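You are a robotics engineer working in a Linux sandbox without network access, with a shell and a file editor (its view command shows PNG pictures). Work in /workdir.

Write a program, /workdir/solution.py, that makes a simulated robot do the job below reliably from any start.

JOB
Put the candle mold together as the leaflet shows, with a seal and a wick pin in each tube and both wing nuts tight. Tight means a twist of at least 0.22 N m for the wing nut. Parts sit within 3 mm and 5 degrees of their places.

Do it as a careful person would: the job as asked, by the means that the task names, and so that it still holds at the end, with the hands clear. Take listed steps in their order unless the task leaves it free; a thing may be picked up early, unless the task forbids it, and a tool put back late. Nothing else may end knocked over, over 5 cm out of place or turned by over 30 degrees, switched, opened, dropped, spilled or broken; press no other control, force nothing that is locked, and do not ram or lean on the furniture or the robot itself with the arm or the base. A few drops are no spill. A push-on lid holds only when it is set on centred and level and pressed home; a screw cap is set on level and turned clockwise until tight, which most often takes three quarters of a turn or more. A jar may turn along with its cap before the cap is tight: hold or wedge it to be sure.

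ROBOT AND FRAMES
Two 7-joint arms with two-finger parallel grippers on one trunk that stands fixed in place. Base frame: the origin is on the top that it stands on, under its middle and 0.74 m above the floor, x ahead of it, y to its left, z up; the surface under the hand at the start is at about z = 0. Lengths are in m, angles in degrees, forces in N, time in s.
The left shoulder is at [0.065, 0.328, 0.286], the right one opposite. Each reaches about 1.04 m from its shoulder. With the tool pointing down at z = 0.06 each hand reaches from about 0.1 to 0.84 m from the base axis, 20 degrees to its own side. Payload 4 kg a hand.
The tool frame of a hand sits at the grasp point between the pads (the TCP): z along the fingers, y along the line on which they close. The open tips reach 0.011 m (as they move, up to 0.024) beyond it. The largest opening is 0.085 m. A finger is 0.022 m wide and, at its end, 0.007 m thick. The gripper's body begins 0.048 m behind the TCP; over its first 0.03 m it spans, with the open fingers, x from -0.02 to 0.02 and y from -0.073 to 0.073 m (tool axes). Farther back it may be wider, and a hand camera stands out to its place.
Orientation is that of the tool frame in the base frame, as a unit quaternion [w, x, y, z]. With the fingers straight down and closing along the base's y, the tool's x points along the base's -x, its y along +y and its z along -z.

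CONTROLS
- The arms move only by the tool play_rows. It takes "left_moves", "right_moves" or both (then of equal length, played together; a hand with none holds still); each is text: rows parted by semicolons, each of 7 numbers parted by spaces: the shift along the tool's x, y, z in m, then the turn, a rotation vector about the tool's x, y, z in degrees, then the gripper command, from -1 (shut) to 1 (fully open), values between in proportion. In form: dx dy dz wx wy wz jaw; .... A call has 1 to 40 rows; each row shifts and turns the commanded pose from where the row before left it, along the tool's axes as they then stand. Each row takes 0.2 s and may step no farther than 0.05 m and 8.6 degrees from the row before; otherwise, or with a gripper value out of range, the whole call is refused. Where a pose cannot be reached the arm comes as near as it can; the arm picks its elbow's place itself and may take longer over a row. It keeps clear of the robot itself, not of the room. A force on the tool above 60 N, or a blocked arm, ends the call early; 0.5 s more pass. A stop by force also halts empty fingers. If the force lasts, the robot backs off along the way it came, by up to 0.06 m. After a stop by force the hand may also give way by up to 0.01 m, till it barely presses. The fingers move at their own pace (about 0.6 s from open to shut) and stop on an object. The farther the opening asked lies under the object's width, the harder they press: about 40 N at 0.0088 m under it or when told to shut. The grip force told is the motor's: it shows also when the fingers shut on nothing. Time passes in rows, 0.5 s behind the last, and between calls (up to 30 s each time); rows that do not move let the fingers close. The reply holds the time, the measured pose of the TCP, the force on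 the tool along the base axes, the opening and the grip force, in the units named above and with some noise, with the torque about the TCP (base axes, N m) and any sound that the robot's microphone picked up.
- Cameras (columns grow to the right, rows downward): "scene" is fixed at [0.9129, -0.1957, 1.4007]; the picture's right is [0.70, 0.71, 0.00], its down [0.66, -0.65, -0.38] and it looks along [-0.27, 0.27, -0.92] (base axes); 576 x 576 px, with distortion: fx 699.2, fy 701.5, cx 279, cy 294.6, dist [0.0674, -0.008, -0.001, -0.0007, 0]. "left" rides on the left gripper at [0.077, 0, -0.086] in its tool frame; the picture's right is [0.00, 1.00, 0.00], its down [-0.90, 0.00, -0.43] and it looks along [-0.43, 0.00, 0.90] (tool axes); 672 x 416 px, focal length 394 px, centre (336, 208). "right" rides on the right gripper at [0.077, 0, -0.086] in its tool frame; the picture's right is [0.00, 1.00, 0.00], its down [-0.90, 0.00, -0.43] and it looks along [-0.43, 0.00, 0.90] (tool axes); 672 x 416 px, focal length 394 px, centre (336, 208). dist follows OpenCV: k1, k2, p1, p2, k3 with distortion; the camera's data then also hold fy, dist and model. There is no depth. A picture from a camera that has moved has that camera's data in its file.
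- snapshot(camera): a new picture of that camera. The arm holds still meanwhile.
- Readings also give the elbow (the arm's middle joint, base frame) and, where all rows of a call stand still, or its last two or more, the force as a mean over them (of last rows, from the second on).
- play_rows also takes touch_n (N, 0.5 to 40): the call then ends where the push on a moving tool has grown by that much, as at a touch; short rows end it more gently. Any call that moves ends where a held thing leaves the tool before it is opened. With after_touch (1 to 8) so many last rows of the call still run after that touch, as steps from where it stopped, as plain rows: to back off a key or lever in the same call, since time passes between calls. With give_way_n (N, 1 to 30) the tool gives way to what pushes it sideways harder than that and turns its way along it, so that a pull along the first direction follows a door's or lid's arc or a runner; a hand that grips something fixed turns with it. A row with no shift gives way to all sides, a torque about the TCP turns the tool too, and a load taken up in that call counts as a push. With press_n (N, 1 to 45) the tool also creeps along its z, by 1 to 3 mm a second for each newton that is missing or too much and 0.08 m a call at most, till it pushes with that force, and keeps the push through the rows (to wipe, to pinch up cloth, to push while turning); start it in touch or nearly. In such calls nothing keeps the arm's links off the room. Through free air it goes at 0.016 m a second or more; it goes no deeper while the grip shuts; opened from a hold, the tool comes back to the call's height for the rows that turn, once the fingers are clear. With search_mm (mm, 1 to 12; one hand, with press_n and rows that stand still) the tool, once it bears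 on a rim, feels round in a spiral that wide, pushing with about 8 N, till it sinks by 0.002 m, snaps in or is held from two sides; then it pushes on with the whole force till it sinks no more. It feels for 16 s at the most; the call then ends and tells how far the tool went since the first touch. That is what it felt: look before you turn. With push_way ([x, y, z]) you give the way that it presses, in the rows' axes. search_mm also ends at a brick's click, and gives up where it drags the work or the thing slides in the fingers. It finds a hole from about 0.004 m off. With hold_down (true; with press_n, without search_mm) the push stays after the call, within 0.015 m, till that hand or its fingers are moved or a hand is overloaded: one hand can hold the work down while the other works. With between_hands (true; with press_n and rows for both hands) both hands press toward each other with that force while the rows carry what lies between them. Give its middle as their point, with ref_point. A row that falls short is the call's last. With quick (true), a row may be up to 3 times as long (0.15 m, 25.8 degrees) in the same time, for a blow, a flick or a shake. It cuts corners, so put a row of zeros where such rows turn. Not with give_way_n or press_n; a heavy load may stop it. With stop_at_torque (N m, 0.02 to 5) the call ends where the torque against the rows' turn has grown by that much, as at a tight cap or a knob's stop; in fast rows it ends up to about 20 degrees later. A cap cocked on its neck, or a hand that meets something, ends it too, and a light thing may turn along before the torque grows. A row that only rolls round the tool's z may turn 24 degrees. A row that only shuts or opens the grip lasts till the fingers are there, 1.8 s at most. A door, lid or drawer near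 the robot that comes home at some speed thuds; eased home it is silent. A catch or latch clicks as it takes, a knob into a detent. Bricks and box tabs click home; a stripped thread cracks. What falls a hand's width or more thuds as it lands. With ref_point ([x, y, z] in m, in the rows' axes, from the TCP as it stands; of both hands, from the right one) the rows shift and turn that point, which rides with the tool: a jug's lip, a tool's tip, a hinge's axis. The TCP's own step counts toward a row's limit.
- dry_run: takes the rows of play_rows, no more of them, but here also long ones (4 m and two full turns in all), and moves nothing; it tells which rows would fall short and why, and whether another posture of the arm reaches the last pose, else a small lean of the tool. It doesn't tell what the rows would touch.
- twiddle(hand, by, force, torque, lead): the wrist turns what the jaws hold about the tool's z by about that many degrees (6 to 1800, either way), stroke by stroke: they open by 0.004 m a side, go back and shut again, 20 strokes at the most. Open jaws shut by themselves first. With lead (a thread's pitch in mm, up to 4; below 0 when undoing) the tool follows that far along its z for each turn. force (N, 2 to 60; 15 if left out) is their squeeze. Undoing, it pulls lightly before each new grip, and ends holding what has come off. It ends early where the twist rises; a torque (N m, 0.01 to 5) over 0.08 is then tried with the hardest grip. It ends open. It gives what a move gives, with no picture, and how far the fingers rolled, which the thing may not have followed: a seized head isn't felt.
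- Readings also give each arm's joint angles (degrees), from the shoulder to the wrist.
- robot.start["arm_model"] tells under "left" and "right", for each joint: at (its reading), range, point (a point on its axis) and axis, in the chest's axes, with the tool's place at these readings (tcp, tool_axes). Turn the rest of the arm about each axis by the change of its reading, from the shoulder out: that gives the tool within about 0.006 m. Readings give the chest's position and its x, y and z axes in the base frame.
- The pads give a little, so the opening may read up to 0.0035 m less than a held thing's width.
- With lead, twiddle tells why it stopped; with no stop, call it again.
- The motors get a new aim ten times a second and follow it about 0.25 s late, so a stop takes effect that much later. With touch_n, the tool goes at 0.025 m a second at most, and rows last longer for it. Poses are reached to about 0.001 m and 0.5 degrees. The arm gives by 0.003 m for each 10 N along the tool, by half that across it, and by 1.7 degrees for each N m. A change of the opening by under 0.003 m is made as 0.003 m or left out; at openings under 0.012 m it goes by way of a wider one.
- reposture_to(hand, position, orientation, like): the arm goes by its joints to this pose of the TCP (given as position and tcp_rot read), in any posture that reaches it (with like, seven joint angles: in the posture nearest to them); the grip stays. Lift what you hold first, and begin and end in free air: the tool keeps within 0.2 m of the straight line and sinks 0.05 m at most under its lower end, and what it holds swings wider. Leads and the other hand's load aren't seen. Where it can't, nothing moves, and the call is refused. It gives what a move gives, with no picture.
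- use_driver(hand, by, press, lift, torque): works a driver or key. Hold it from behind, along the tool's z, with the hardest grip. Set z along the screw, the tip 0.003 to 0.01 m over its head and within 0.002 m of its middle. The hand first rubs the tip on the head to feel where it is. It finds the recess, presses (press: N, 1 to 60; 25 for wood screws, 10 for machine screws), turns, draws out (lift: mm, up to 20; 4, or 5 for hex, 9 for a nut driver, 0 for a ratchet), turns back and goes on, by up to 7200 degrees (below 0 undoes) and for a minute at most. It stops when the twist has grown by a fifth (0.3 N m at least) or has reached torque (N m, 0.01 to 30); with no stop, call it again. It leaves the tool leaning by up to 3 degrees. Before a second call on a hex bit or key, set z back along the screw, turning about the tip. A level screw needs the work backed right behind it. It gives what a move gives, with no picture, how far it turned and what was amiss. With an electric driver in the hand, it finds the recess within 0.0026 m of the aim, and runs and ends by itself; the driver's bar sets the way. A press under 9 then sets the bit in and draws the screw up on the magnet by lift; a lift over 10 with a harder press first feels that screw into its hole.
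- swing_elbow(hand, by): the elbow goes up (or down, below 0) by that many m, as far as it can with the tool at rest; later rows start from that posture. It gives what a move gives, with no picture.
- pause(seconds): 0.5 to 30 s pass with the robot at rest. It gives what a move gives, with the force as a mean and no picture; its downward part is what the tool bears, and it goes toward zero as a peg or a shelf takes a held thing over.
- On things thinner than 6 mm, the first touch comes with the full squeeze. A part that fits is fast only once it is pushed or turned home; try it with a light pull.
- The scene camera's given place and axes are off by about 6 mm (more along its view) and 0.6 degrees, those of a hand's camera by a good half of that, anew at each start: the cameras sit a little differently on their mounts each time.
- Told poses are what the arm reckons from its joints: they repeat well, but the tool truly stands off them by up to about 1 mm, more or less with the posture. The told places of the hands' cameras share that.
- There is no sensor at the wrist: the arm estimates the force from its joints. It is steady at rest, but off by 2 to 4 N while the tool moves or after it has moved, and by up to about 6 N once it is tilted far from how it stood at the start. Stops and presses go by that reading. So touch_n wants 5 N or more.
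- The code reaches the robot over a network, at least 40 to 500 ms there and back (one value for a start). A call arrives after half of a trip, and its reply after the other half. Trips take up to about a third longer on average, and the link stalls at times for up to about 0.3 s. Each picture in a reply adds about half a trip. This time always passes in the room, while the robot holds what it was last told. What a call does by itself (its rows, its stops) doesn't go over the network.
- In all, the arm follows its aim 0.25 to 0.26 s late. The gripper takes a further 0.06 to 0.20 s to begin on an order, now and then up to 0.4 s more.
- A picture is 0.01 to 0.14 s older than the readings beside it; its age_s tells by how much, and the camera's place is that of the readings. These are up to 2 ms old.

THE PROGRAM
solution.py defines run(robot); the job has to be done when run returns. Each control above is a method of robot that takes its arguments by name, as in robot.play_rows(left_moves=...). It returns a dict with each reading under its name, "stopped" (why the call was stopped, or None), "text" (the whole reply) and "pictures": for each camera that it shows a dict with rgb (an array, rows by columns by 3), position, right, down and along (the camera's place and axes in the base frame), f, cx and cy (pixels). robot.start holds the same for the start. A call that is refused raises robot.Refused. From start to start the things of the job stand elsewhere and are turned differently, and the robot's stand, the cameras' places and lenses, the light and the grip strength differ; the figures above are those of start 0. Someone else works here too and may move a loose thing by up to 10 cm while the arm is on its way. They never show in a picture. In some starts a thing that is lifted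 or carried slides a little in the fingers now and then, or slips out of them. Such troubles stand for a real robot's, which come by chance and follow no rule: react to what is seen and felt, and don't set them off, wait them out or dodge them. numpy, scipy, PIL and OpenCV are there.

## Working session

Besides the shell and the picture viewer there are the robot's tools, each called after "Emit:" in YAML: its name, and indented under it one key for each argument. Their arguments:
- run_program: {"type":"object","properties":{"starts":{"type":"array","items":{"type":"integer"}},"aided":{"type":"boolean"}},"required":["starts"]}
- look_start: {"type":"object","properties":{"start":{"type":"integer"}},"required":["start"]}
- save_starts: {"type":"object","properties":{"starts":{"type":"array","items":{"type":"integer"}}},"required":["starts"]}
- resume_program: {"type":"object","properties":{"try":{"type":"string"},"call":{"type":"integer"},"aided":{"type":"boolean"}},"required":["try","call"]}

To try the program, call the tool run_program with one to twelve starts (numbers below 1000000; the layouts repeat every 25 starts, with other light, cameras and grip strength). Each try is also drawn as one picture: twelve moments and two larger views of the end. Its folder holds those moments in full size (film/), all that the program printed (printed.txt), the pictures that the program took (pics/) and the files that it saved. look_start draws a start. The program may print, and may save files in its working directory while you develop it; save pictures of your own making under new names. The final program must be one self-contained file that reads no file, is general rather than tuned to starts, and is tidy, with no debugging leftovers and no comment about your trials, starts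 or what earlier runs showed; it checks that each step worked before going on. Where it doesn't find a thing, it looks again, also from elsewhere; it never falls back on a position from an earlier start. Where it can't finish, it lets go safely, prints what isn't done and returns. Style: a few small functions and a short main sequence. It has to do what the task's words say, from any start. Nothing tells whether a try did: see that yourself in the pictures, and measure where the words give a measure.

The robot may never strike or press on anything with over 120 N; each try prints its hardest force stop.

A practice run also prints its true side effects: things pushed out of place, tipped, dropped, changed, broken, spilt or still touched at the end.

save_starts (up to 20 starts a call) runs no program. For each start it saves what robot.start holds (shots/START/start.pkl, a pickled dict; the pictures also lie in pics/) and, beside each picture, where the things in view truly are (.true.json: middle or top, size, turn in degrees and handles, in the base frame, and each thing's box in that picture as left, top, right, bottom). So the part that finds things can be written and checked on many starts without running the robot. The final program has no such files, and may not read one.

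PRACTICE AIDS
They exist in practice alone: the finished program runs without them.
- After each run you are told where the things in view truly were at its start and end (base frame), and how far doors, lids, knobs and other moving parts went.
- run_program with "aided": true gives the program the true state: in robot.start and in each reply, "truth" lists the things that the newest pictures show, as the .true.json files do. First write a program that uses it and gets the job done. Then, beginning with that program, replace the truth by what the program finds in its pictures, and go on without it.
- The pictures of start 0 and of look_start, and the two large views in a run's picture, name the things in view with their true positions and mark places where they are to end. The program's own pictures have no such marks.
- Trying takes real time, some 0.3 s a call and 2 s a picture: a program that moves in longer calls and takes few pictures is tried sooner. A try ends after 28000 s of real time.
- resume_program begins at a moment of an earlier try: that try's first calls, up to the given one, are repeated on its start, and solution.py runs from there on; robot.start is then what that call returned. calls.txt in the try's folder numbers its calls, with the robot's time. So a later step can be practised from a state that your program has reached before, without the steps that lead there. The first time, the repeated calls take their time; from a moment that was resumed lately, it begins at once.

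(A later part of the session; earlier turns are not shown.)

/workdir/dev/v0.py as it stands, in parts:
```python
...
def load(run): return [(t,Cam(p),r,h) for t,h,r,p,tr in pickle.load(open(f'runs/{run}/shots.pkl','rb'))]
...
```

View /workdir/runs/042_start207/film.png

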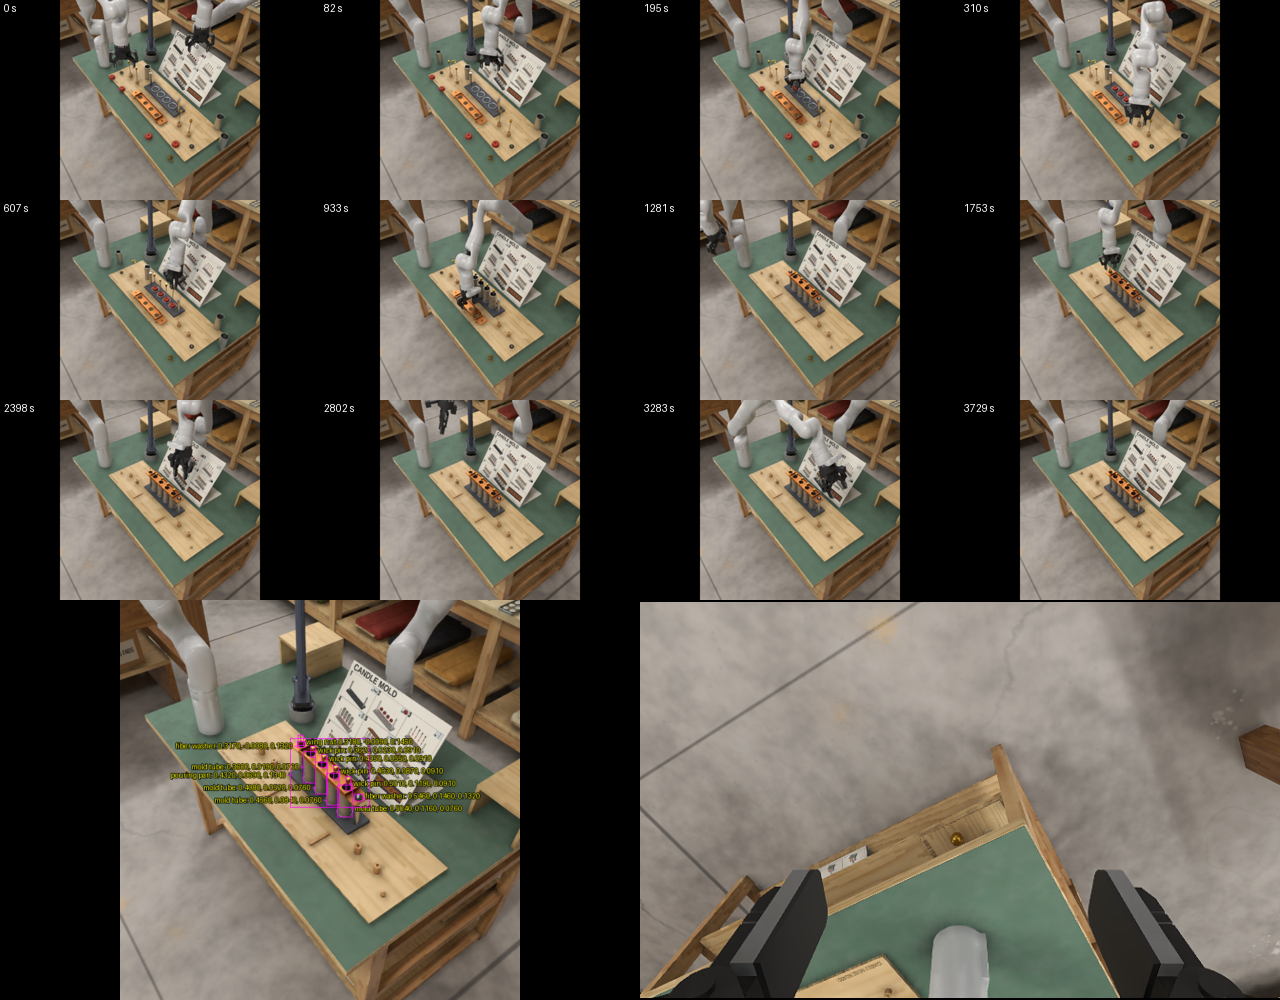

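View /workdir/runs/042_start209/film.png

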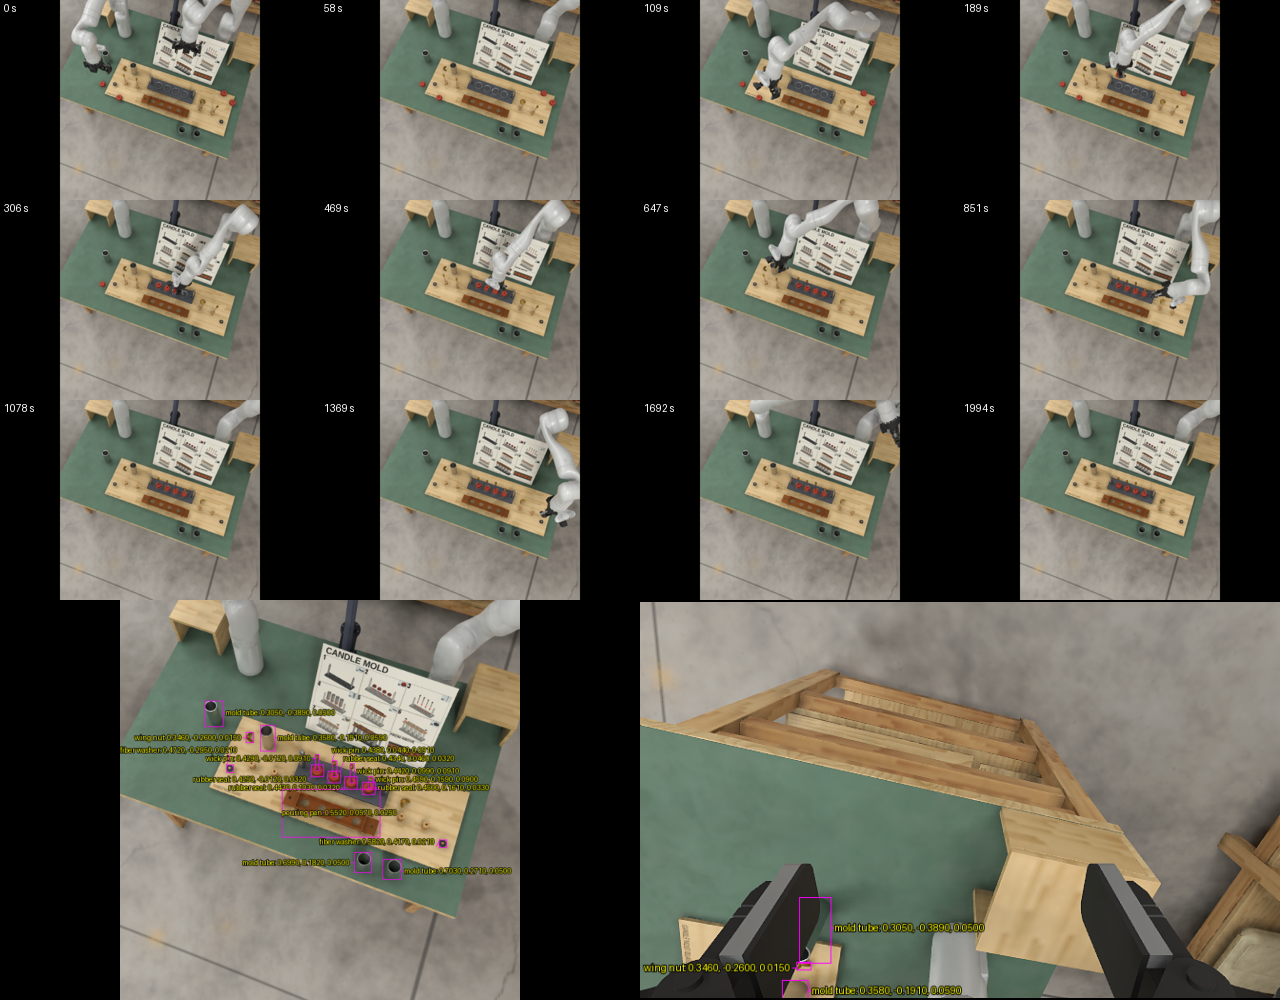

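```bash
cd /workdir && sed -n 1,160p src/d_find.py; sed -n 165,202p src/c_vision.py; ls runs/042_start207/pics | grep png | sort -n | head -330 | tr '\n' ' ' | sed 's/_left.png/L/g;s/_right.png/R/g'; awk 'NR%50==0' runs/042_start207/calls.txt | head -22 | tr '\n' ';'
```

```text
# ---------------------------------------------------------------- finding things

def patch(xs, ys, z, columns, rows):
    """A level grid of points; the bounds are in mm."""
    return block(np.linspace(*xs, columns), np.linspace(*ys, rows), (z,))


def evidence(views, colour, points):
    """For each point, the share of the pictures showing it in which it has this colour."""
    votes, counts = np.zeros((2, *points.shape[:-1]), np.float32)
    for view in views:
        columns, rows, shown = view.cells(view.pixels(points))
        votes += view.masks[colour][rows, columns] & shown
        counts += shown
    return votes / (counts + 0.1 * min(len(views), 6))


def sweep(views, marks, centre, spans, cell, headings, floor=None):
    """Slides and turns a pattern of (colour, weight, points) about a centre; lists its best scores and poses."""
    pad = int(max(np.linalg.norm(points[:, :2], axis=1).max() for _, _, points in marks) / cell) + 1
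    xs, ys = (cell * np.arange(-int(span / cell) - pad, int(span / cell) + pad + 1) for span in spans)
    grid = carry(centre, np.stack(np.broadcast_arrays(xs[:, None], ys, 0.0), axis=-1))
    if floor:
        grid[..., 2] = floor(grid)
    layer = lru_cache(lambda colour, z: evidence(views, colour, grid + z * Z))
    scores = np.zeros((len(headings), len(xs) - 2 * pad, len(ys) - 2 * pad), np.float32)
    for score, degrees in zip(scores, headings):
        for colour, weight, points in marks:
            for x, y, z in carry(turn(Z, degrees), points):
                i, j = pad + round(x / cell), pad + round(y / cell)
                score += weight / len(points) * layer(colour, round(z, 3))[i:i + len(score), j:j + score.shape[1]]
    best = cv2.GaussianBlur(scores.max(axis=0), (0, 0), 0.8)
    peaks = np.argwhere((best == cv2.dilate(best, np.ones((11, 11)))) & (best > 0))
    return [(best[i, j], pose(grid[i + pad, j + pad], (centre @ turn(Z, headings[scores[:, i, j].argmax()]))[:3, :3]))
            for i, j in sorted(peaks, key=lambda peak: -best[tuple(peak)])[:12]]


def leaflet_face(xs, ups, columns, rows):
    return carry(pose([0, -0.0965, 0]) @ turn(X, 63), patch(xs, ups, 0, columns, rows))


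def leaflet_rim(outside):
    xs = (-210 - outside, 210 + outside)
    return np.vstack([leaflet_face(xs, (-outside, 297 + outside), 9, 2), leaflet_face(xs, (25, 275), 2, 6)])


BOARD_MARKS = [("wood", 1, patch((-392, 392), (-162, 102), 0, 8, 4)),
               ("green", 1, np.vstack([patch((-390, 390), (-182, 122), -9, 8, 2), patch((-412, 412), (-150, 90), -9, 2, 4)])),
               ("grey", 1, patch((-149, 149), (-37, 37), 12, 7, 2)),
               ("wood", 0.5, np.vstack([patch((-145, 145), (-52, 52), 0, 5, 2), patch((-164, 164), (-30, 30), 0, 2, 2)]))]
LEAFLET_MARKS = [("print", 2, leaflet_face((-180, 180), (25, 275), 8, 6)), ("print", -1, leaflet_rim(35)),
                 ("white", 1, leaflet_rim(-6)), ("white", -1, leaflet_rim(8))]


def resting(shape, tilt, lift=0.0):
    """The pose of a shape that rests, so tilted, with its middle over the origin."""
    frame = turn(X, tilt) @ pose(-shape.middle)
    return shifted(frame, Z * (lift * MM - carry(frame, shape.corners)[:, 2].min()))


def marks_of(shape, rest):
    """How a resting shape looks from above: its colour within its outline and not around it."""
    if shape is TUBE and rest[2, 2] > 0.9:
        return [("ridge", 1, lathe((19, 100), steps=24)), ("ridge", -0.5, lathe((13, 100), (25, 100), steps=12)),
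                ("dark", 0.3, lathe((12, 100), steps=8)), ("dark", -0.3, lathe((25, 100), steps=12))]
    corners = carry(rest, shape.corners) / MM
    hulls = [cv2.convexHull(np.float32(carry(rest, solid)[:, :2] / MM)) for solid in shape.solids]
    grid = block(*[np.arange(corners[:, k].min() - 7, corners[:, k].max() + 7, 2) for k in (0, 1)],
                 (carry(rest, shape.solids[0])[:, 2].mean() / MM,))
    depth = np.array([max(cv2.pointPolygonTest(hull, point[:2] / MM, True) for hull in hulls) for point in grid])
    colour = "grey" if shape is TUBE else shape.colour
    marks = [(colour, weight, np.random.default_rng(0).permutation(grid[where])[:80])
             for weight, where in ((1, depth > 1), (-1, (depth < -3) & (depth > -6.5)))]
    if shape is PIN and is_lying(rest):
        marks += [("grey", weight, carry(rest, block(xs, (0,), range(10, 116, 7)))) for weight, xs in ((1, (0,)), (-1, (-7, 7)))]
    return marks


RESTS = {SEAL: ((0, 0), (180, 0), (104, 0)), PIN: ((0, 0), (88, 0)), TUBE: ((0, 0), (90, 0)),
         PAN: ((0, 8.5),), WASHER: ((0, 10.5), (0, 0)), NUT: ((98, 0), (114, 0), (0, 0), (180, 0))}


def lowest(shape, frame):
    return carry(frame, shape.corners)[:, 2].min()


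def is_above(floor, shape, frame):
    return lowest(shape, frame) > floor(carry(frame, shape.corners)).min() - 4 * MM


def is_lying(frame):
    return abs(frame[2, 2]) < 0.7


def is_upright(frame):
    return frame[2, 2] >= 0.7


def at_rest(shape, frame, floor):
    """The nearest pose in which the shape would rest on level ground."""
    middle, axis = carry(frame, shape.middle), frame[:3, 2]
    level = floor(middle)
    tilt, lift = min(RESTS[shape], key=lambda rest: abs(rest[0] - angle_between(axis, Z)) +
                     abs(rest[1] - (lowest(shape, frame) - level) / MM))
    upright = (turn(Z, heading(axis)) @ turn(Y, tilt))[:3, 2]
    frame = pose(middle) @ aligning(axis, upright) @ pose(-middle) @ frame
    return shifted(frame, Z * (level + lift * MM - lowest(shape, frame)))


def first_good(fits):
    """Of (pose, share) pairs the first, unless a later one fits clearly better."""
    return max(enumerate(fits), key=lambda item: item[1][1] - 0.07 * min(item[0], 1) - 0.03 * min(item[0], 2))[1]


def best_fit(fits):
    return max(fits, key=lambda fit: fit[1])


def best_views(views, point, count):
    showing = [view for view in views if view.shows(view.pixels(point))]
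    return sorted(showing, key=lambda view: -view.scale(point))[:count]


def standing_pin(views, guess, sockets):
    """The pose of a pin that leans in one of the sockets, from where its head is."""
    head = carry(guess, PIN.solids[0].mean(axis=0))
    foot = min(sockets, key=lambda socket: apart(socket, head))
    starts = [[*head[:2], foot[2]], *(foot + lathe((6, 0), steps=6))]
    frame, share = best_fit(locate(views, PIN, pose(start), (4, 4, 0), 0, 12) for start in starts)
    frame = pose(foot) @ aligning(Z, frame[:3, 3] - foot + Z * PIN.solids[0][:, 2].mean())
    spin = turn(Z, heading((inverse(frame) @ guess)[:3, 0]))
    return frame @ spin, share * (angle_between(frame[:3, 2], Z) < 8)


def standing_nut(views, guess, shift):
    return best_fit(locate(views, NUT, guess @ turn(Z, spin), shift, (0, 0, 15), 8) for spin in range(0, 180, 30))


def refit(views, shape, guess, floor, sockets, tilt=10):
    """Refines the pose of a thing that lies about; tilt bounds how far it may be from the guess."""
    if shape is PIN and guess[2, 2] > 0.9:
        return standing_pin(views, guess, sockets)
    if shape is NUT and abs(guess[2, 2]) > 0.9:
        return standing_nut(views, at_rest(NUT, guess, floor), (4, 4, 0))
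    fit = partial(locate, views, WHOLE_PIN if shape is PIN else shape)
    slides = (0, -8, 8) if shape is TUBE and is_lying(guess) else (0,)
    rests, level = [at_rest(shape, guess @ pose(Z * slide * MM), floor) for slide in slides], turn(Z, heading(guess[:3, 2]))
    fits = [first_good([fit(rest, (4, 4, 0), (10 * is_lying(guess), 0, 8), 8, level) for rest in rests]),
            fit(guess, (4, 4, 0.3 * tilt), (tilt, tilt, 8), 8, np.eye(4))]
    if max(share for _, share in fits) < 0.75 and len(views) > 1:
        middle = carry(guess, shape.middle) + 4 * MM * Z
        fits += [fit(turned(guess, axis, degrees, middle), 4, tilt, 8)
                 for axis in (guess[:3, 0], np.cross(guess[:3, 0], Z)) for degrees in (-16, 16)]
    return first_good([(frame, share * is_above(floor, shape, frame)) for frame, share in fits])


def fit_in_place(views, shape, goal):
    """The pose of the part that the pictures show in this place of the mold; None if they show none."""
    """Finds the numbers that bring the outlines onto the pictures' edges.

    sights are (view, shape, numbers -> pose); spread says how far from zero each number is expected.
    Returns the numbers and the share of the outlines that lies on edges.
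    """
    numbers, spread, share = np.zeros(len(spread)), np.maximum(spread, 1e-7), 0.0
    for width in [max(reach * 0.6 ** k, 2.0) for k in range(int(np.log(max(reach, 2) / 2) / 0.51) + 4)]:
        slopes, gaps, hits = [np.diag(1 / spread)], [-numbers / spread], []
        for view, shape, place in sights:
            points, normals, outer = contour(view, shape, place(numbers))
            if len(points) < 6:
                continue
            pixels = view.pixels(carry(place(numbers), points))
            offsets, weights = nearest_edges(view, shape, pixels, normals, outer, width)
            hits.append(weights * (abs(offsets) < 1.2))
            weights = np.sqrt(weights) / (1 + (2 * offsets / width) ** 2) / (0.5 * width)
            moved = [view.pixels(carry(place(numbers + step), points)) - pixels for step in 1e-6 * np.eye(len(spread))]
            slopes.append(np.einsum("kij,ij,i->ik", moved, normals, weights) / 1e-6)
            gaps.append(offsets * weights)
        if not hits:
            return numbers, 0.0
        numbers = numbers + np.linalg.lstsq(np.vstack(slopes), np.concatenate(gaps), rcond=None)[0]
        share = np.concatenate(hits).mean()
    return numbers, share


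def locate(views, shape, guess, shift, tilt, reach=6, axes=None):
    """Refines a pose; shift (mm) and tilt (degrees) bound it along and about the given axes (else its own)."""
    pivot = pose(carry(guess, shape.solids[0].mean(axis=0)), (guess if axes is None else axes)[:3, :3])
    rest = inverse(pivot) @ guess

    def place(numbers):
        return pivot @ nudge(numbers) @ rest

    spread = np.append(MM * np.broadcast_to(shift, 3), np.radians(np.broadcast_to(tilt, 3)))
    numbers, share = adjust([(view, shape, place) for view in views], spread, reach)
    return place(numbers), share
000L 000R 000_scene.png 007_scene.png 010R 012R 016R 019R 023R 028L 030L 034L 037L 041L 044L 046L 049L 051L 054L 056L 059L 061L 064L 066L 069L 071L 074L 078L 081L 083L 087L 094L 096L 104L 107L 109L 113L 119L 122L 128L 130L 132L 136L 143L 145L 152L 154L 156L 160L 167L 170L 178L 187L 196L 205L 214L 216L 218L 221L 227L 229L 235L 238L 240L 243L 248L 250L 258L 260L 262L 265L 271L 273L 280L 283L 285L 288L 293L 295L 303L 305L 307L 310L 316L 321L 326L 328L 330L 334L 340L 345L 350L 353L 355L 358L 365L 370L 376L 379L 381L 386L 393L 398L 405L 408L 411L 417L 419L 422L 428L 430L 432L 439L 441L 443L 449L 451L 453L 457L 463L 465L 472L 474L 476L 479L 485L 487L 494L 502L 509L 511L 514L 517L 523L 525L 532L 539L 548L 556L 562L 569L 571L 573L 577L 590L 593L 601L 604L 607L 609L 612L 614L 616L 618L 620L 622L 624L 626L 628L 630L 632L 635L 640R 642R 644R 646R 648R 650R 652R 654R 656R 658R 660R 662R 665R 667R 670L 672L 674L 677L 679L 681L 683L 685L 687L 689L 691L 693L 695L 698L 701R 703R 705R 707R 710R 712R 714R 716R 718R 720R 722R 724R 726R 728R 731L 733L 736L 750L 752L 755L 774L 777L 780L 785L 787L 884L 893L 895L 897L 899L 901L 903L 905L 907L 909L 911L 913L 915L 917L 920L 922L 924L 928R 930R 932R 934R 936R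 939R 941R 943R 945R 947R 949R 951R 954R 956R 959L 961L 963L 965L 967L 969L 971L 973L 975L 977L 979L 981L 983L 986L 990R 992R 994R 996R 998R 1000R 1002R 1004R 1006R 1008R 1010R 1012R 1014R 1016R 1025L 1027L 1029L 1031L 1033L 1035L 1037L 1039L 1041L 1043L 1045L 1048L 1050L 1052L 1054L 1056L 1060R 1062R 1064R 1066R 1068R 1070R 1072R 1074R 1076R 1078R 1080R 1082R 1085R 1087R 1091L 1093L 1095L 1097L 1099L 1101L 1103L 1106L 1108L 1110L 1112L 1114L 1116L 1119L 1122R 1124R 1126R 1128R 1130R 1132R 1134R 1136R 1138R 1140R 1142R 1144R 50 119.7 s snapshot;100 249.4 s play_rows;150 368.3 s play_rows;200 495.5 s play_rows;250 595.3 s play_rows;300 700.9 s snapshot;350 817.0 s snapshot;400 912.9 s play_rows;450 1014.2 s snapshot;500 1108.2 s play_rows;550 1216.3 s play_rows;600 1308.4 s play_rows;650 1421.2 s play_rows;700 1543.6 s play_rows;750 1666.8 s play_rows;800 1795.4 s play_rows;850 1894.0 s play_rows;900 1996.2 s snapshot;950 2099.8 s snapshot;1000 2207.2 s play_rows;1050 2307.2 s play_rows;1100 2410.1 s play_rows;
```

```bash
cd /workdir && python - <<'E'
import cv2,glob,numpy as np
fs=sorted(glob.glob('runs/042_start207/film/*'))[:8]
ims=[cv2.imread(f) for f in fs]; print(ims[0].shape)
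h=ims[0].shape[0]
c=[cv2.resize(i[int(.12*h):int(.52*h),int(.02*h):int(.5*h)],(400,333),interpolation=cv2.INTER_CUBIC) for i in ims]
cv2.imwrite('tmp/v.png',np.vstack([np.hstack(c[:4]),np.hstack(c[4:])]))
E
grep -h -o '"name": "wing nut"[^}]*' shots/7/pics/*.true.json | cut -c1-150
```

```text
(400, 640, 3)
"name": "wing nut", "centre": [0.836, 0.082, 0.007], "size": [0.036, 0.017, 0.022], "yaw": 168.0, "tilt": 98, "foot_top_z": [-0.003, 0.017]
"name": "wing nut", "centre": [0.836, 0.082, 0.007], "size": [0.036, 0.017, 0.022], "yaw": 168.0, "tilt": 98, "foot_top_z": [-0.003, 0.017], "box": [4
"name": "wing nut", "centre": [0.836, 0.082, 0.007], "size": [0.036, 0.017, 0.022], "yaw": 168.0, "tilt": 98, "foot_top_z": [-0.003, 0.017], "box": [2
```

View /workdir/tmp/v.png

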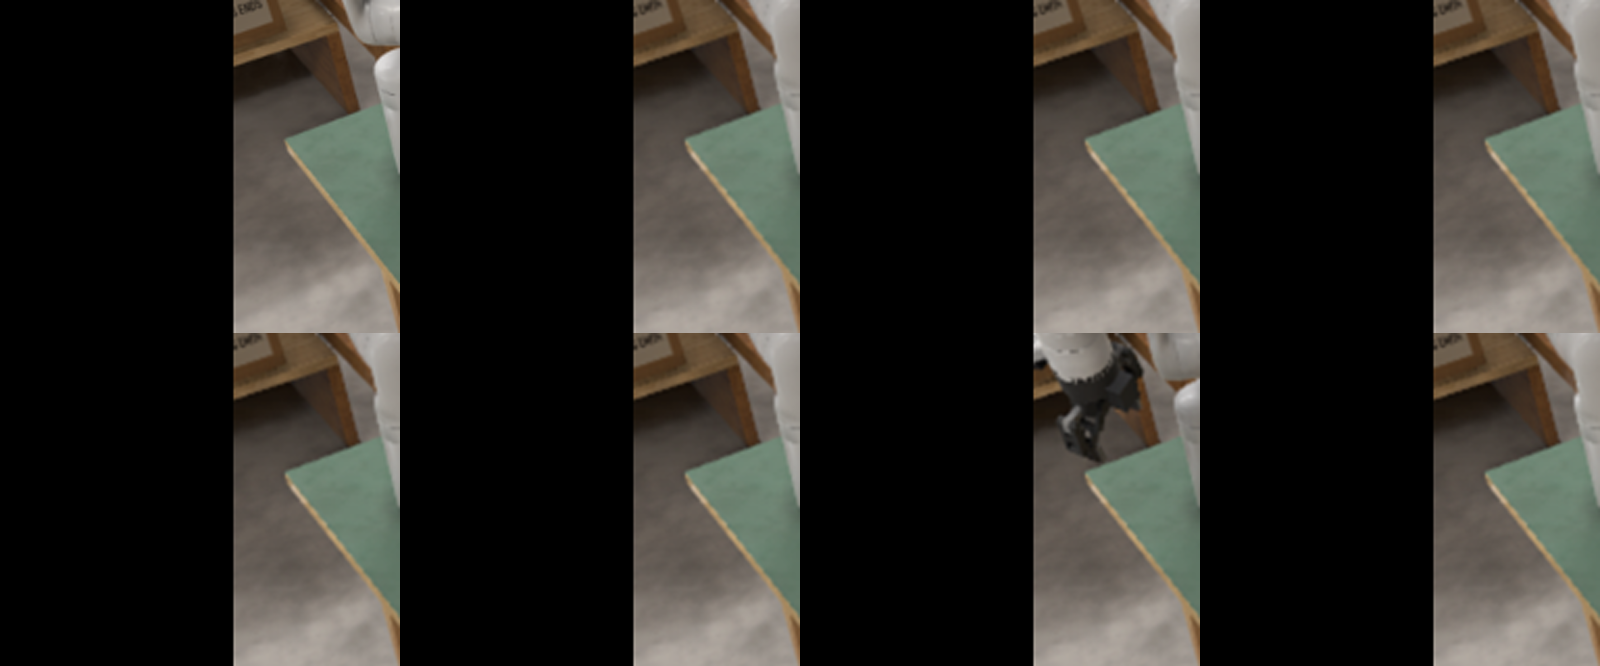

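```bash
cd /workdir && python - <<'E'
import cv2,glob,numpy as np,json
def sheet(run,ns,out):
    c=[]
    for n in ns:
        i=cv2.imread(f'runs/{run}/pics/{n}_left.png'); j=json.load(open(f'runs/{run}/pics/{n}_left.json')); print(n,j['position'],j['along'])
        cv2.putText(i,str(n),(5,25),0,.9,(0,0,255),2); c.append(i)
    cv2.imwrite(out,np.vstack([np.hstack(c[k:k+3]) for k in range(0,len(c),3)]))
sheet('042_start207',[571,573,577,590,593,601],'tmp/v.png')
sheet('042_start209',[417,426,429,431,433,435],'tmp/v2.png')
E
sed -n 568,602p runs/042_start207/calls.txt | tr '\n' ';'; cat src/g_plan.py
```

```text
571 [0.1666, -0.0936, 0.3008] [-0.3729, -0.0942, -0.9232]
573 [-0.0192, -0.1355, 0.3117] [0.2134, 0.0378, -0.9762]
577 [-0.0068, -0.1778, 0.1463] [0.3299, 0.2792, -0.9019]
590 [0.5244, -0.0671, 0.315] [-0.0705, 0.0627, -0.9955]
593 [0.381, -0.0919, 0.2912] [0.3983, 0.147, -0.9055]
601 [0.2617, -0.0835, 0.3758] [0.2354, 0.3104, -0.921]
417 [0.5255, 0.3586, 0.1011] [-0.1482, -0.8625, -0.484]
426 [0.5096, 0.2319, 0.3803] [-0.2447, -0.298, -0.9227]
429 [0.4385, 0.0679, 0.3801] [0.0564, 0.3874, -0.9202]
431 [0.4159, 0.0392, 0.3892] [0.326, 0.2734, -0.9049]
433 [0.3929, 0.1965, 0.3885] [0.1949, 0.3844, -0.9023]
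435 [0.5361, 0.2644, 0.3883] [0.1344, 0.4069, -0.9036]
568 1243.2 s snapshot;569 1247.6 s play_rows;570 1248.0 s snapshot;571 1250.8 s play_rows;572 1251.2 s snapshot;573 1254.4 s play_rows;574 1254.8 s snapshot;575 1258.0 s play_rows;576 1258.4 s snapshot;577 1261.8 s play_rows;578 1263.7 s play_rows;579 1264.2 s snapshot;580 1275.0 s play_rows;581 1279.4 s play_rows;582 1281.0 s play_rows;583 1281.4 s snapshot;584 1284.6 s play_rows;585 1285.0 s snapshot;586 1287.5 s play_rows;587 1288.0 s snapshot;588 1290.3 s play_rows;589 1290.8 s snapshot;590 1294.5 s play_rows;591 1295.0 s snapshot;592 1297.3 s play_rows;593 1297.7 s snapshot;594 1299.7 s play_rows;595 1300.1 s snapshot;596 1302.7 s play_rows;597 1303.1 s snapshot;598 1305.4 s play_rows;599 1305.9 s snapshot;600 1308.4 s play_rows;601 1308.8 s snapshot;602 1311.3 s play_rows;

# ---------------------------------------------------------------- choosing how to take a part

@dataclass(eq=False)
class Hold:
    """The pads close on a width, less squeeze, at a height on an axis that lies at one of depths behind their tips (mm)."""
    height: float
    depths: tuple
    width: float
    squeeze: float = 6
    spins: tuple = (90,)
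    leans: tuple = (0, 165)
    slides: tuple = (0, 4, -4, 7, -7)
    axis: np.ndarray = field(default_factory=pose)
    rough: bool = False

    def grip(self, spin, lean, slide, depth):
        """A pose of the tool in the part's frame; slide is how far off the pads' middle the spot lies."""
        tool = self.axis @ tool_pose(Z * self.height * MM, spin, lean)
        return tool @ pose([slide * MM, 0, depth * MM - tip_reach(self.width * MM)])

    def grips(self):
        """Lists (cost, grip), the plainest first."""
        leans = [lean for lean in np.arange(-165, 166, 7.5) if self.leans[0] <= abs(lean) <= self.leans[1]]
        choices = product(self.spins, leans, self.slides, self.depths)
        return sorted(((abs(lean) / 15 + abs(slide) / 4.5 + 1.5 * self.depths.index(depth),
                        self.grip(spin, lean, slide, depth)) for spin, lean, slide, depth in choices), key=lambda item: item[0])

    def has(self, opening):
        """Whether this opening of the shut fingers tells that they hold the part."""
        less, more = (13, 16) if self.rough else (4.5, max(3, 0.18 * self.width))
        return max(self.width - less, 2) < opening / MM < self.width + more


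HOLDS = {SEAL: Hold(10.8, (3.8, 2), 34.6, 3.6), PIN: Hold(127.8, (7.3, 5, 3), 12.8), TUBE: Hold(87.5, (12.5, 7), 40),
         PAN: Hold(8.5, (6.5, 4.3), 54, 10, spins=(0,), leans=(0, 30)), WASHER: Hold(1.75, (4, 1.05), 24, leans=(0, 30)),
         NUT: Hold(17, (4.8, 2.6), 3.5, spins=(0,), leans=(0, 0))}
WING_TIPS = Hold(16.5, (11, 5), 36, leans=(0, 45))
FINGER_TIPS = Hold(17.5, (0,), 0, leans=(0, 30))
STANDING = {SEAL: (0, 40, 60), PIN: (), TUBE: (0,), PAN: (0,), WASHER: (0,), NUT: (0,)}
LYING = {PIN: 88, TUBE: 90, NUT: 97}


def under(nut, height):
    """A level frame, given in the nut's, on the ground under a point of its axis and with y along the wings."""
    spot = [*carry(nut.frame, Z * height * MM)[:2], lowest(NUT, nut.frame)]
    return inverse(nut.frame) @ pose(spot) @ turn(Z, heading(nut.frame[:3, 0]) + 90)


def across_wings(nut, aslant=True):
    """The hold on a nut's wing tips; held aslant, a lying nut can be tipped up."""
    if is_upright(nut.frame):
        return WING_TIPS
    leans, slides = ((15, 30), (6.5, -6.5)) if aslant else ((0, 45), (0, 4, -4, 7, -7))
    return Hold(4, (1.3, -0.5), 36, spins=(0, 180), leans=leans, slides=slides, axis=under(nut, 16.5))


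def rough_holds(nut):
    """Holds along a lying nut's axis and corner to corner, good enough to shift it."""
    return [Hold(7, (6.2, 3.7, 1.2, -1.8, -3.8), width, 15, spins=spins, leans=(0, 45), axis=under(nut, 11), rough=True)
            for width, spins in ((22, (90, 270, 75, 105, 255, 285)), (34, (45, 135, 225, 315)))]


@dataclass
class Stance:
    """A part's pose, the opening with which the fingers come or go there, and how easy that is."""
    ease: float
    frame: np.ndarray
    gap: float


@dataclass
class Plan:
    ease: float
    arm: Arm
    part: Part
    hold: Hold
    grip: np.ndarray
    start: Stance
    end: Stance


def alike(shape, frame):
    """The poses in which the shape looks just as it does in this one."""
    frames = [frame @ turn(Z, spin) for spin in range(0, 360, 180 if shape in (PAN, NUT) else 15)]
    return frames + [frame @ pose(2 * shape.middle) @ turn(X, 180) for frame in frames if shape in (TUBE, WASHER)]


def stances(arm, frames, hold, grip, ground, play=-0.4 * MM):
    """Yields a stance for each of the frames at which the hand has room, when raised by play."""
    for frame in frames:
        tool = shifted(frame @ grip, Z * play)
        if tool[2, 2] > -0.48 or not arm.reaches(tool):
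            continue
        for extra, cost in ((16, 0), (8, 1.5)):
            gap = (hold.width + extra) * MM
            room = ground.clearance(np.vstack([carry(tool, hand_cloud(hold.width * MM, gap)), arm.links(tool)]))
            if room and arm.reaches(shifted(tool, Z * max(CEILING + HEADROOM - frame[2, 3], 0.03))):
                yield Stance(np.log2(min(room / MM, 14)) - cost - arm.dislike(tool), frame, gap)
                break


def easiest(options):
    return max(filter(None, options), key=lambda option: option.ease, default=None)


def best_plan(bench, part, hold, ends=None):
    """The easiest way to take a part and to let it go at one of ends(arm, grip, ground); None if there is none."""
    ground, best = bench.ground(without=part), None
    for (cost, grip), (rank, arm) in product(hold.grips(), enumerate(bench.arms)):
        cost, bar = cost + 2 * rank, best.ease if best else -np.inf
        start = 7 - cost > bar and easiest(stances(arm, alike(part.shape, part.frame), hold, grip, ground))
        if start and start.ease + 3.5 - cost > bar:
            end = easiest(ends(arm, grip, ground)) if ends else start
            if end and start.ease + end.ease - cost > bar:
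                best = Plan(start.ease + end.ease - cost, arm, part, hold, grip, start, end)
    return best


def plan_seating(bench, part, goal):
    """A plan that takes the part straight to its place."""
    hold = HOLDS[part.shape]
    frames = [frame for frame in alike(part.shape, goal) if frame[2, 2] > 0]
    play = (7 if part.shape is WASHER else 2.5) * MM
    return best_plan(bench, part, hold, lambda arm, grip, ground: stances(arm, frames, hold, grip, ground, play))


def free_spots(bench, part):
    """Roomy spots on the board, the best first."""
    ground, spots = bench.ground(without=part), carry(bench.base, patch((-350, 350), (-135, 75), 0, 29, 8))
    around = lathe((0, 1), (13, 1), (26, 1), (40, 35), (50, 35), steps=16)
    spots = [spot for spot in spots if ground.clearance(spot + around) and apart(spot, part.middle) > 0.03]
    return sorted(spots, key=lambda spot: apart(spot, bench.base[:3, 3]) - 10 * ground.clearance(spot + around)
                  - 10 * ground.clearance(spot + lathe((80, 50))))[:30]


def tipped(shape, frame, tilt):
    """The pose of a shape after it has been tipped to this tilt and set down over the origin."""
    axis = frame[:3, 2]
    hinge = np.cross(axis, Z) if is_lying(frame) else frame[:3, 0]
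    frame = turn(hinge, angle_between(axis, Z) - tilt) @ pose(axes=frame[:3, :3]) @ pose(-shape.middle)
    return shifted(frame, -Z * lowest(shape, frame))


def on_free_spots(bench, part, rests, step=30):
    """Lists (cost, pose) for these poses over the origin, moved to the free spots and turned in steps."""
    ground, cloud = bench.ground(without=part), part_cloud(part.shape)
    choices = product(enumerate(free_spots(bench, part)), enumerate(rests), range(0, 360, step))
    poses = [(rank / 12 + k / 2, pose(spot) @ turn(Z, degrees) @ rest) for (rank, spot), (k, rest), degrees in choices]
    return [(cost, frame) for cost, frame in poses if ground.clearance(carry(frame, cloud) + MM * Z) > 0.005]


def plan_shifting(bench, part, hold, poses):
    """A plan that sets the part down in one of these (cost, pose)."""
    def ends(arm, grip, ground):
        best = -np.inf
        for cost, frame in sorted(poses, key=lambda item: item[0]):
            if best < 3 - cost:
                for stance in stances(arm, alike(part.shape, frame), hold, grip, ground, 1.5 * MM):
                    best = max(best, stance.ease - cost)
                    yield Stance(stance.ease - cost, stance.frame, stance.gap)

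    return best_plan(bench, part, hold, ends)


def plan_standing(bench, part):
    """A plan that stands the part up, or tips it up so far that it settles on its foot."""
    shape = part.shape
    hold = across_wings(part) if shape is NUT else HOLDS[shape]
    if shape is NUT and is_lying(part.frame):
        rests = [tipped(NUT, part.frame, tilt) for tilt in (30, 37)]
    else:
        rests = [resting(shape, tilt) for tilt in STANDING[shape] if tilt < angle_between(part.frame[:3, 2], Z) + 1]
    step = 360 if len(rests) == 1 and shape not in (PAN, NUT) else 30
    return plan_shifting(bench, part, hold, on_free_spots(bench, part, rests, step))


def against_board(bench, seal):
    """Lists (cost, pose) for a seal on its side, where the board's edge keeps it from falling on its top."""
    ground, cloud = bench.ground(without=seal), part_cloud(SEAL)
    poses = [bench.base @ pose(spot) @ turn(Z, 180 * (spot[1] < 0)) @ resting(SEAL, 103)
             for spot in patch((-360, 360), (-179, 119), -9, 25, 2)]
    return [(0, frame) for frame in poses if ground.clearance(carry(frame, cloud) + 10 * MM * Z) > 0.01]


def plan_laying(bench, part):
    """A plan that lays the part where there is room to take it aslant."""
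    shape, ground, poses = part.shape, bench.ground(without=part), []
    if shape is SEAL:
        return (plan_shifting(bench, part, HOLDS[SEAL], against_board(bench, part)) or
                plan_shifting(bench, part, HOLDS[SEAL], on_free_spots(bench, part, [resting(SEAL, 180)], 360)))
    if shape is NUT and not is_upright(part.frame):
        rests = [tipped(NUT, part.frame, tilt) for tilt in (LYING[NUT], min(angle_between(part.frame[:3, 2], Z), 135))]
        holds, later = [across_wings(part, aslant=False), *rough_holds(part)], WING_TIPS
    elif shape in (PIN, TUBE):
        rests, holds, later = [resting(shape, LYING[shape])], [HOLDS[shape]], HOLDS[shape]
    else:
        return None
    for cost, frame in on_free_spots(bench, part, rests):
        spot = pose([*carry(frame, shape.middle)[:2], lowest(shape, frame)])
        flat = spot @ turn(Z, heading(frame[:3, 2]) + 90) @ resting(shape, LYING[shape])
        handy = easiest(stance for side in (-1, 1) for stance in stances(
            bench.arms[0], [flat, flat @ turn(Z, 180)], later, later.grip(90, 52.5 * side, -7 * side, 0), ground, 8 * MM))
        if handy:
            poses.append((cost + 3 - handy.ease, frame))
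    return next(filter(None, (plan_shifting(bench, part, hold, poses) for hold in holds)), None)
```

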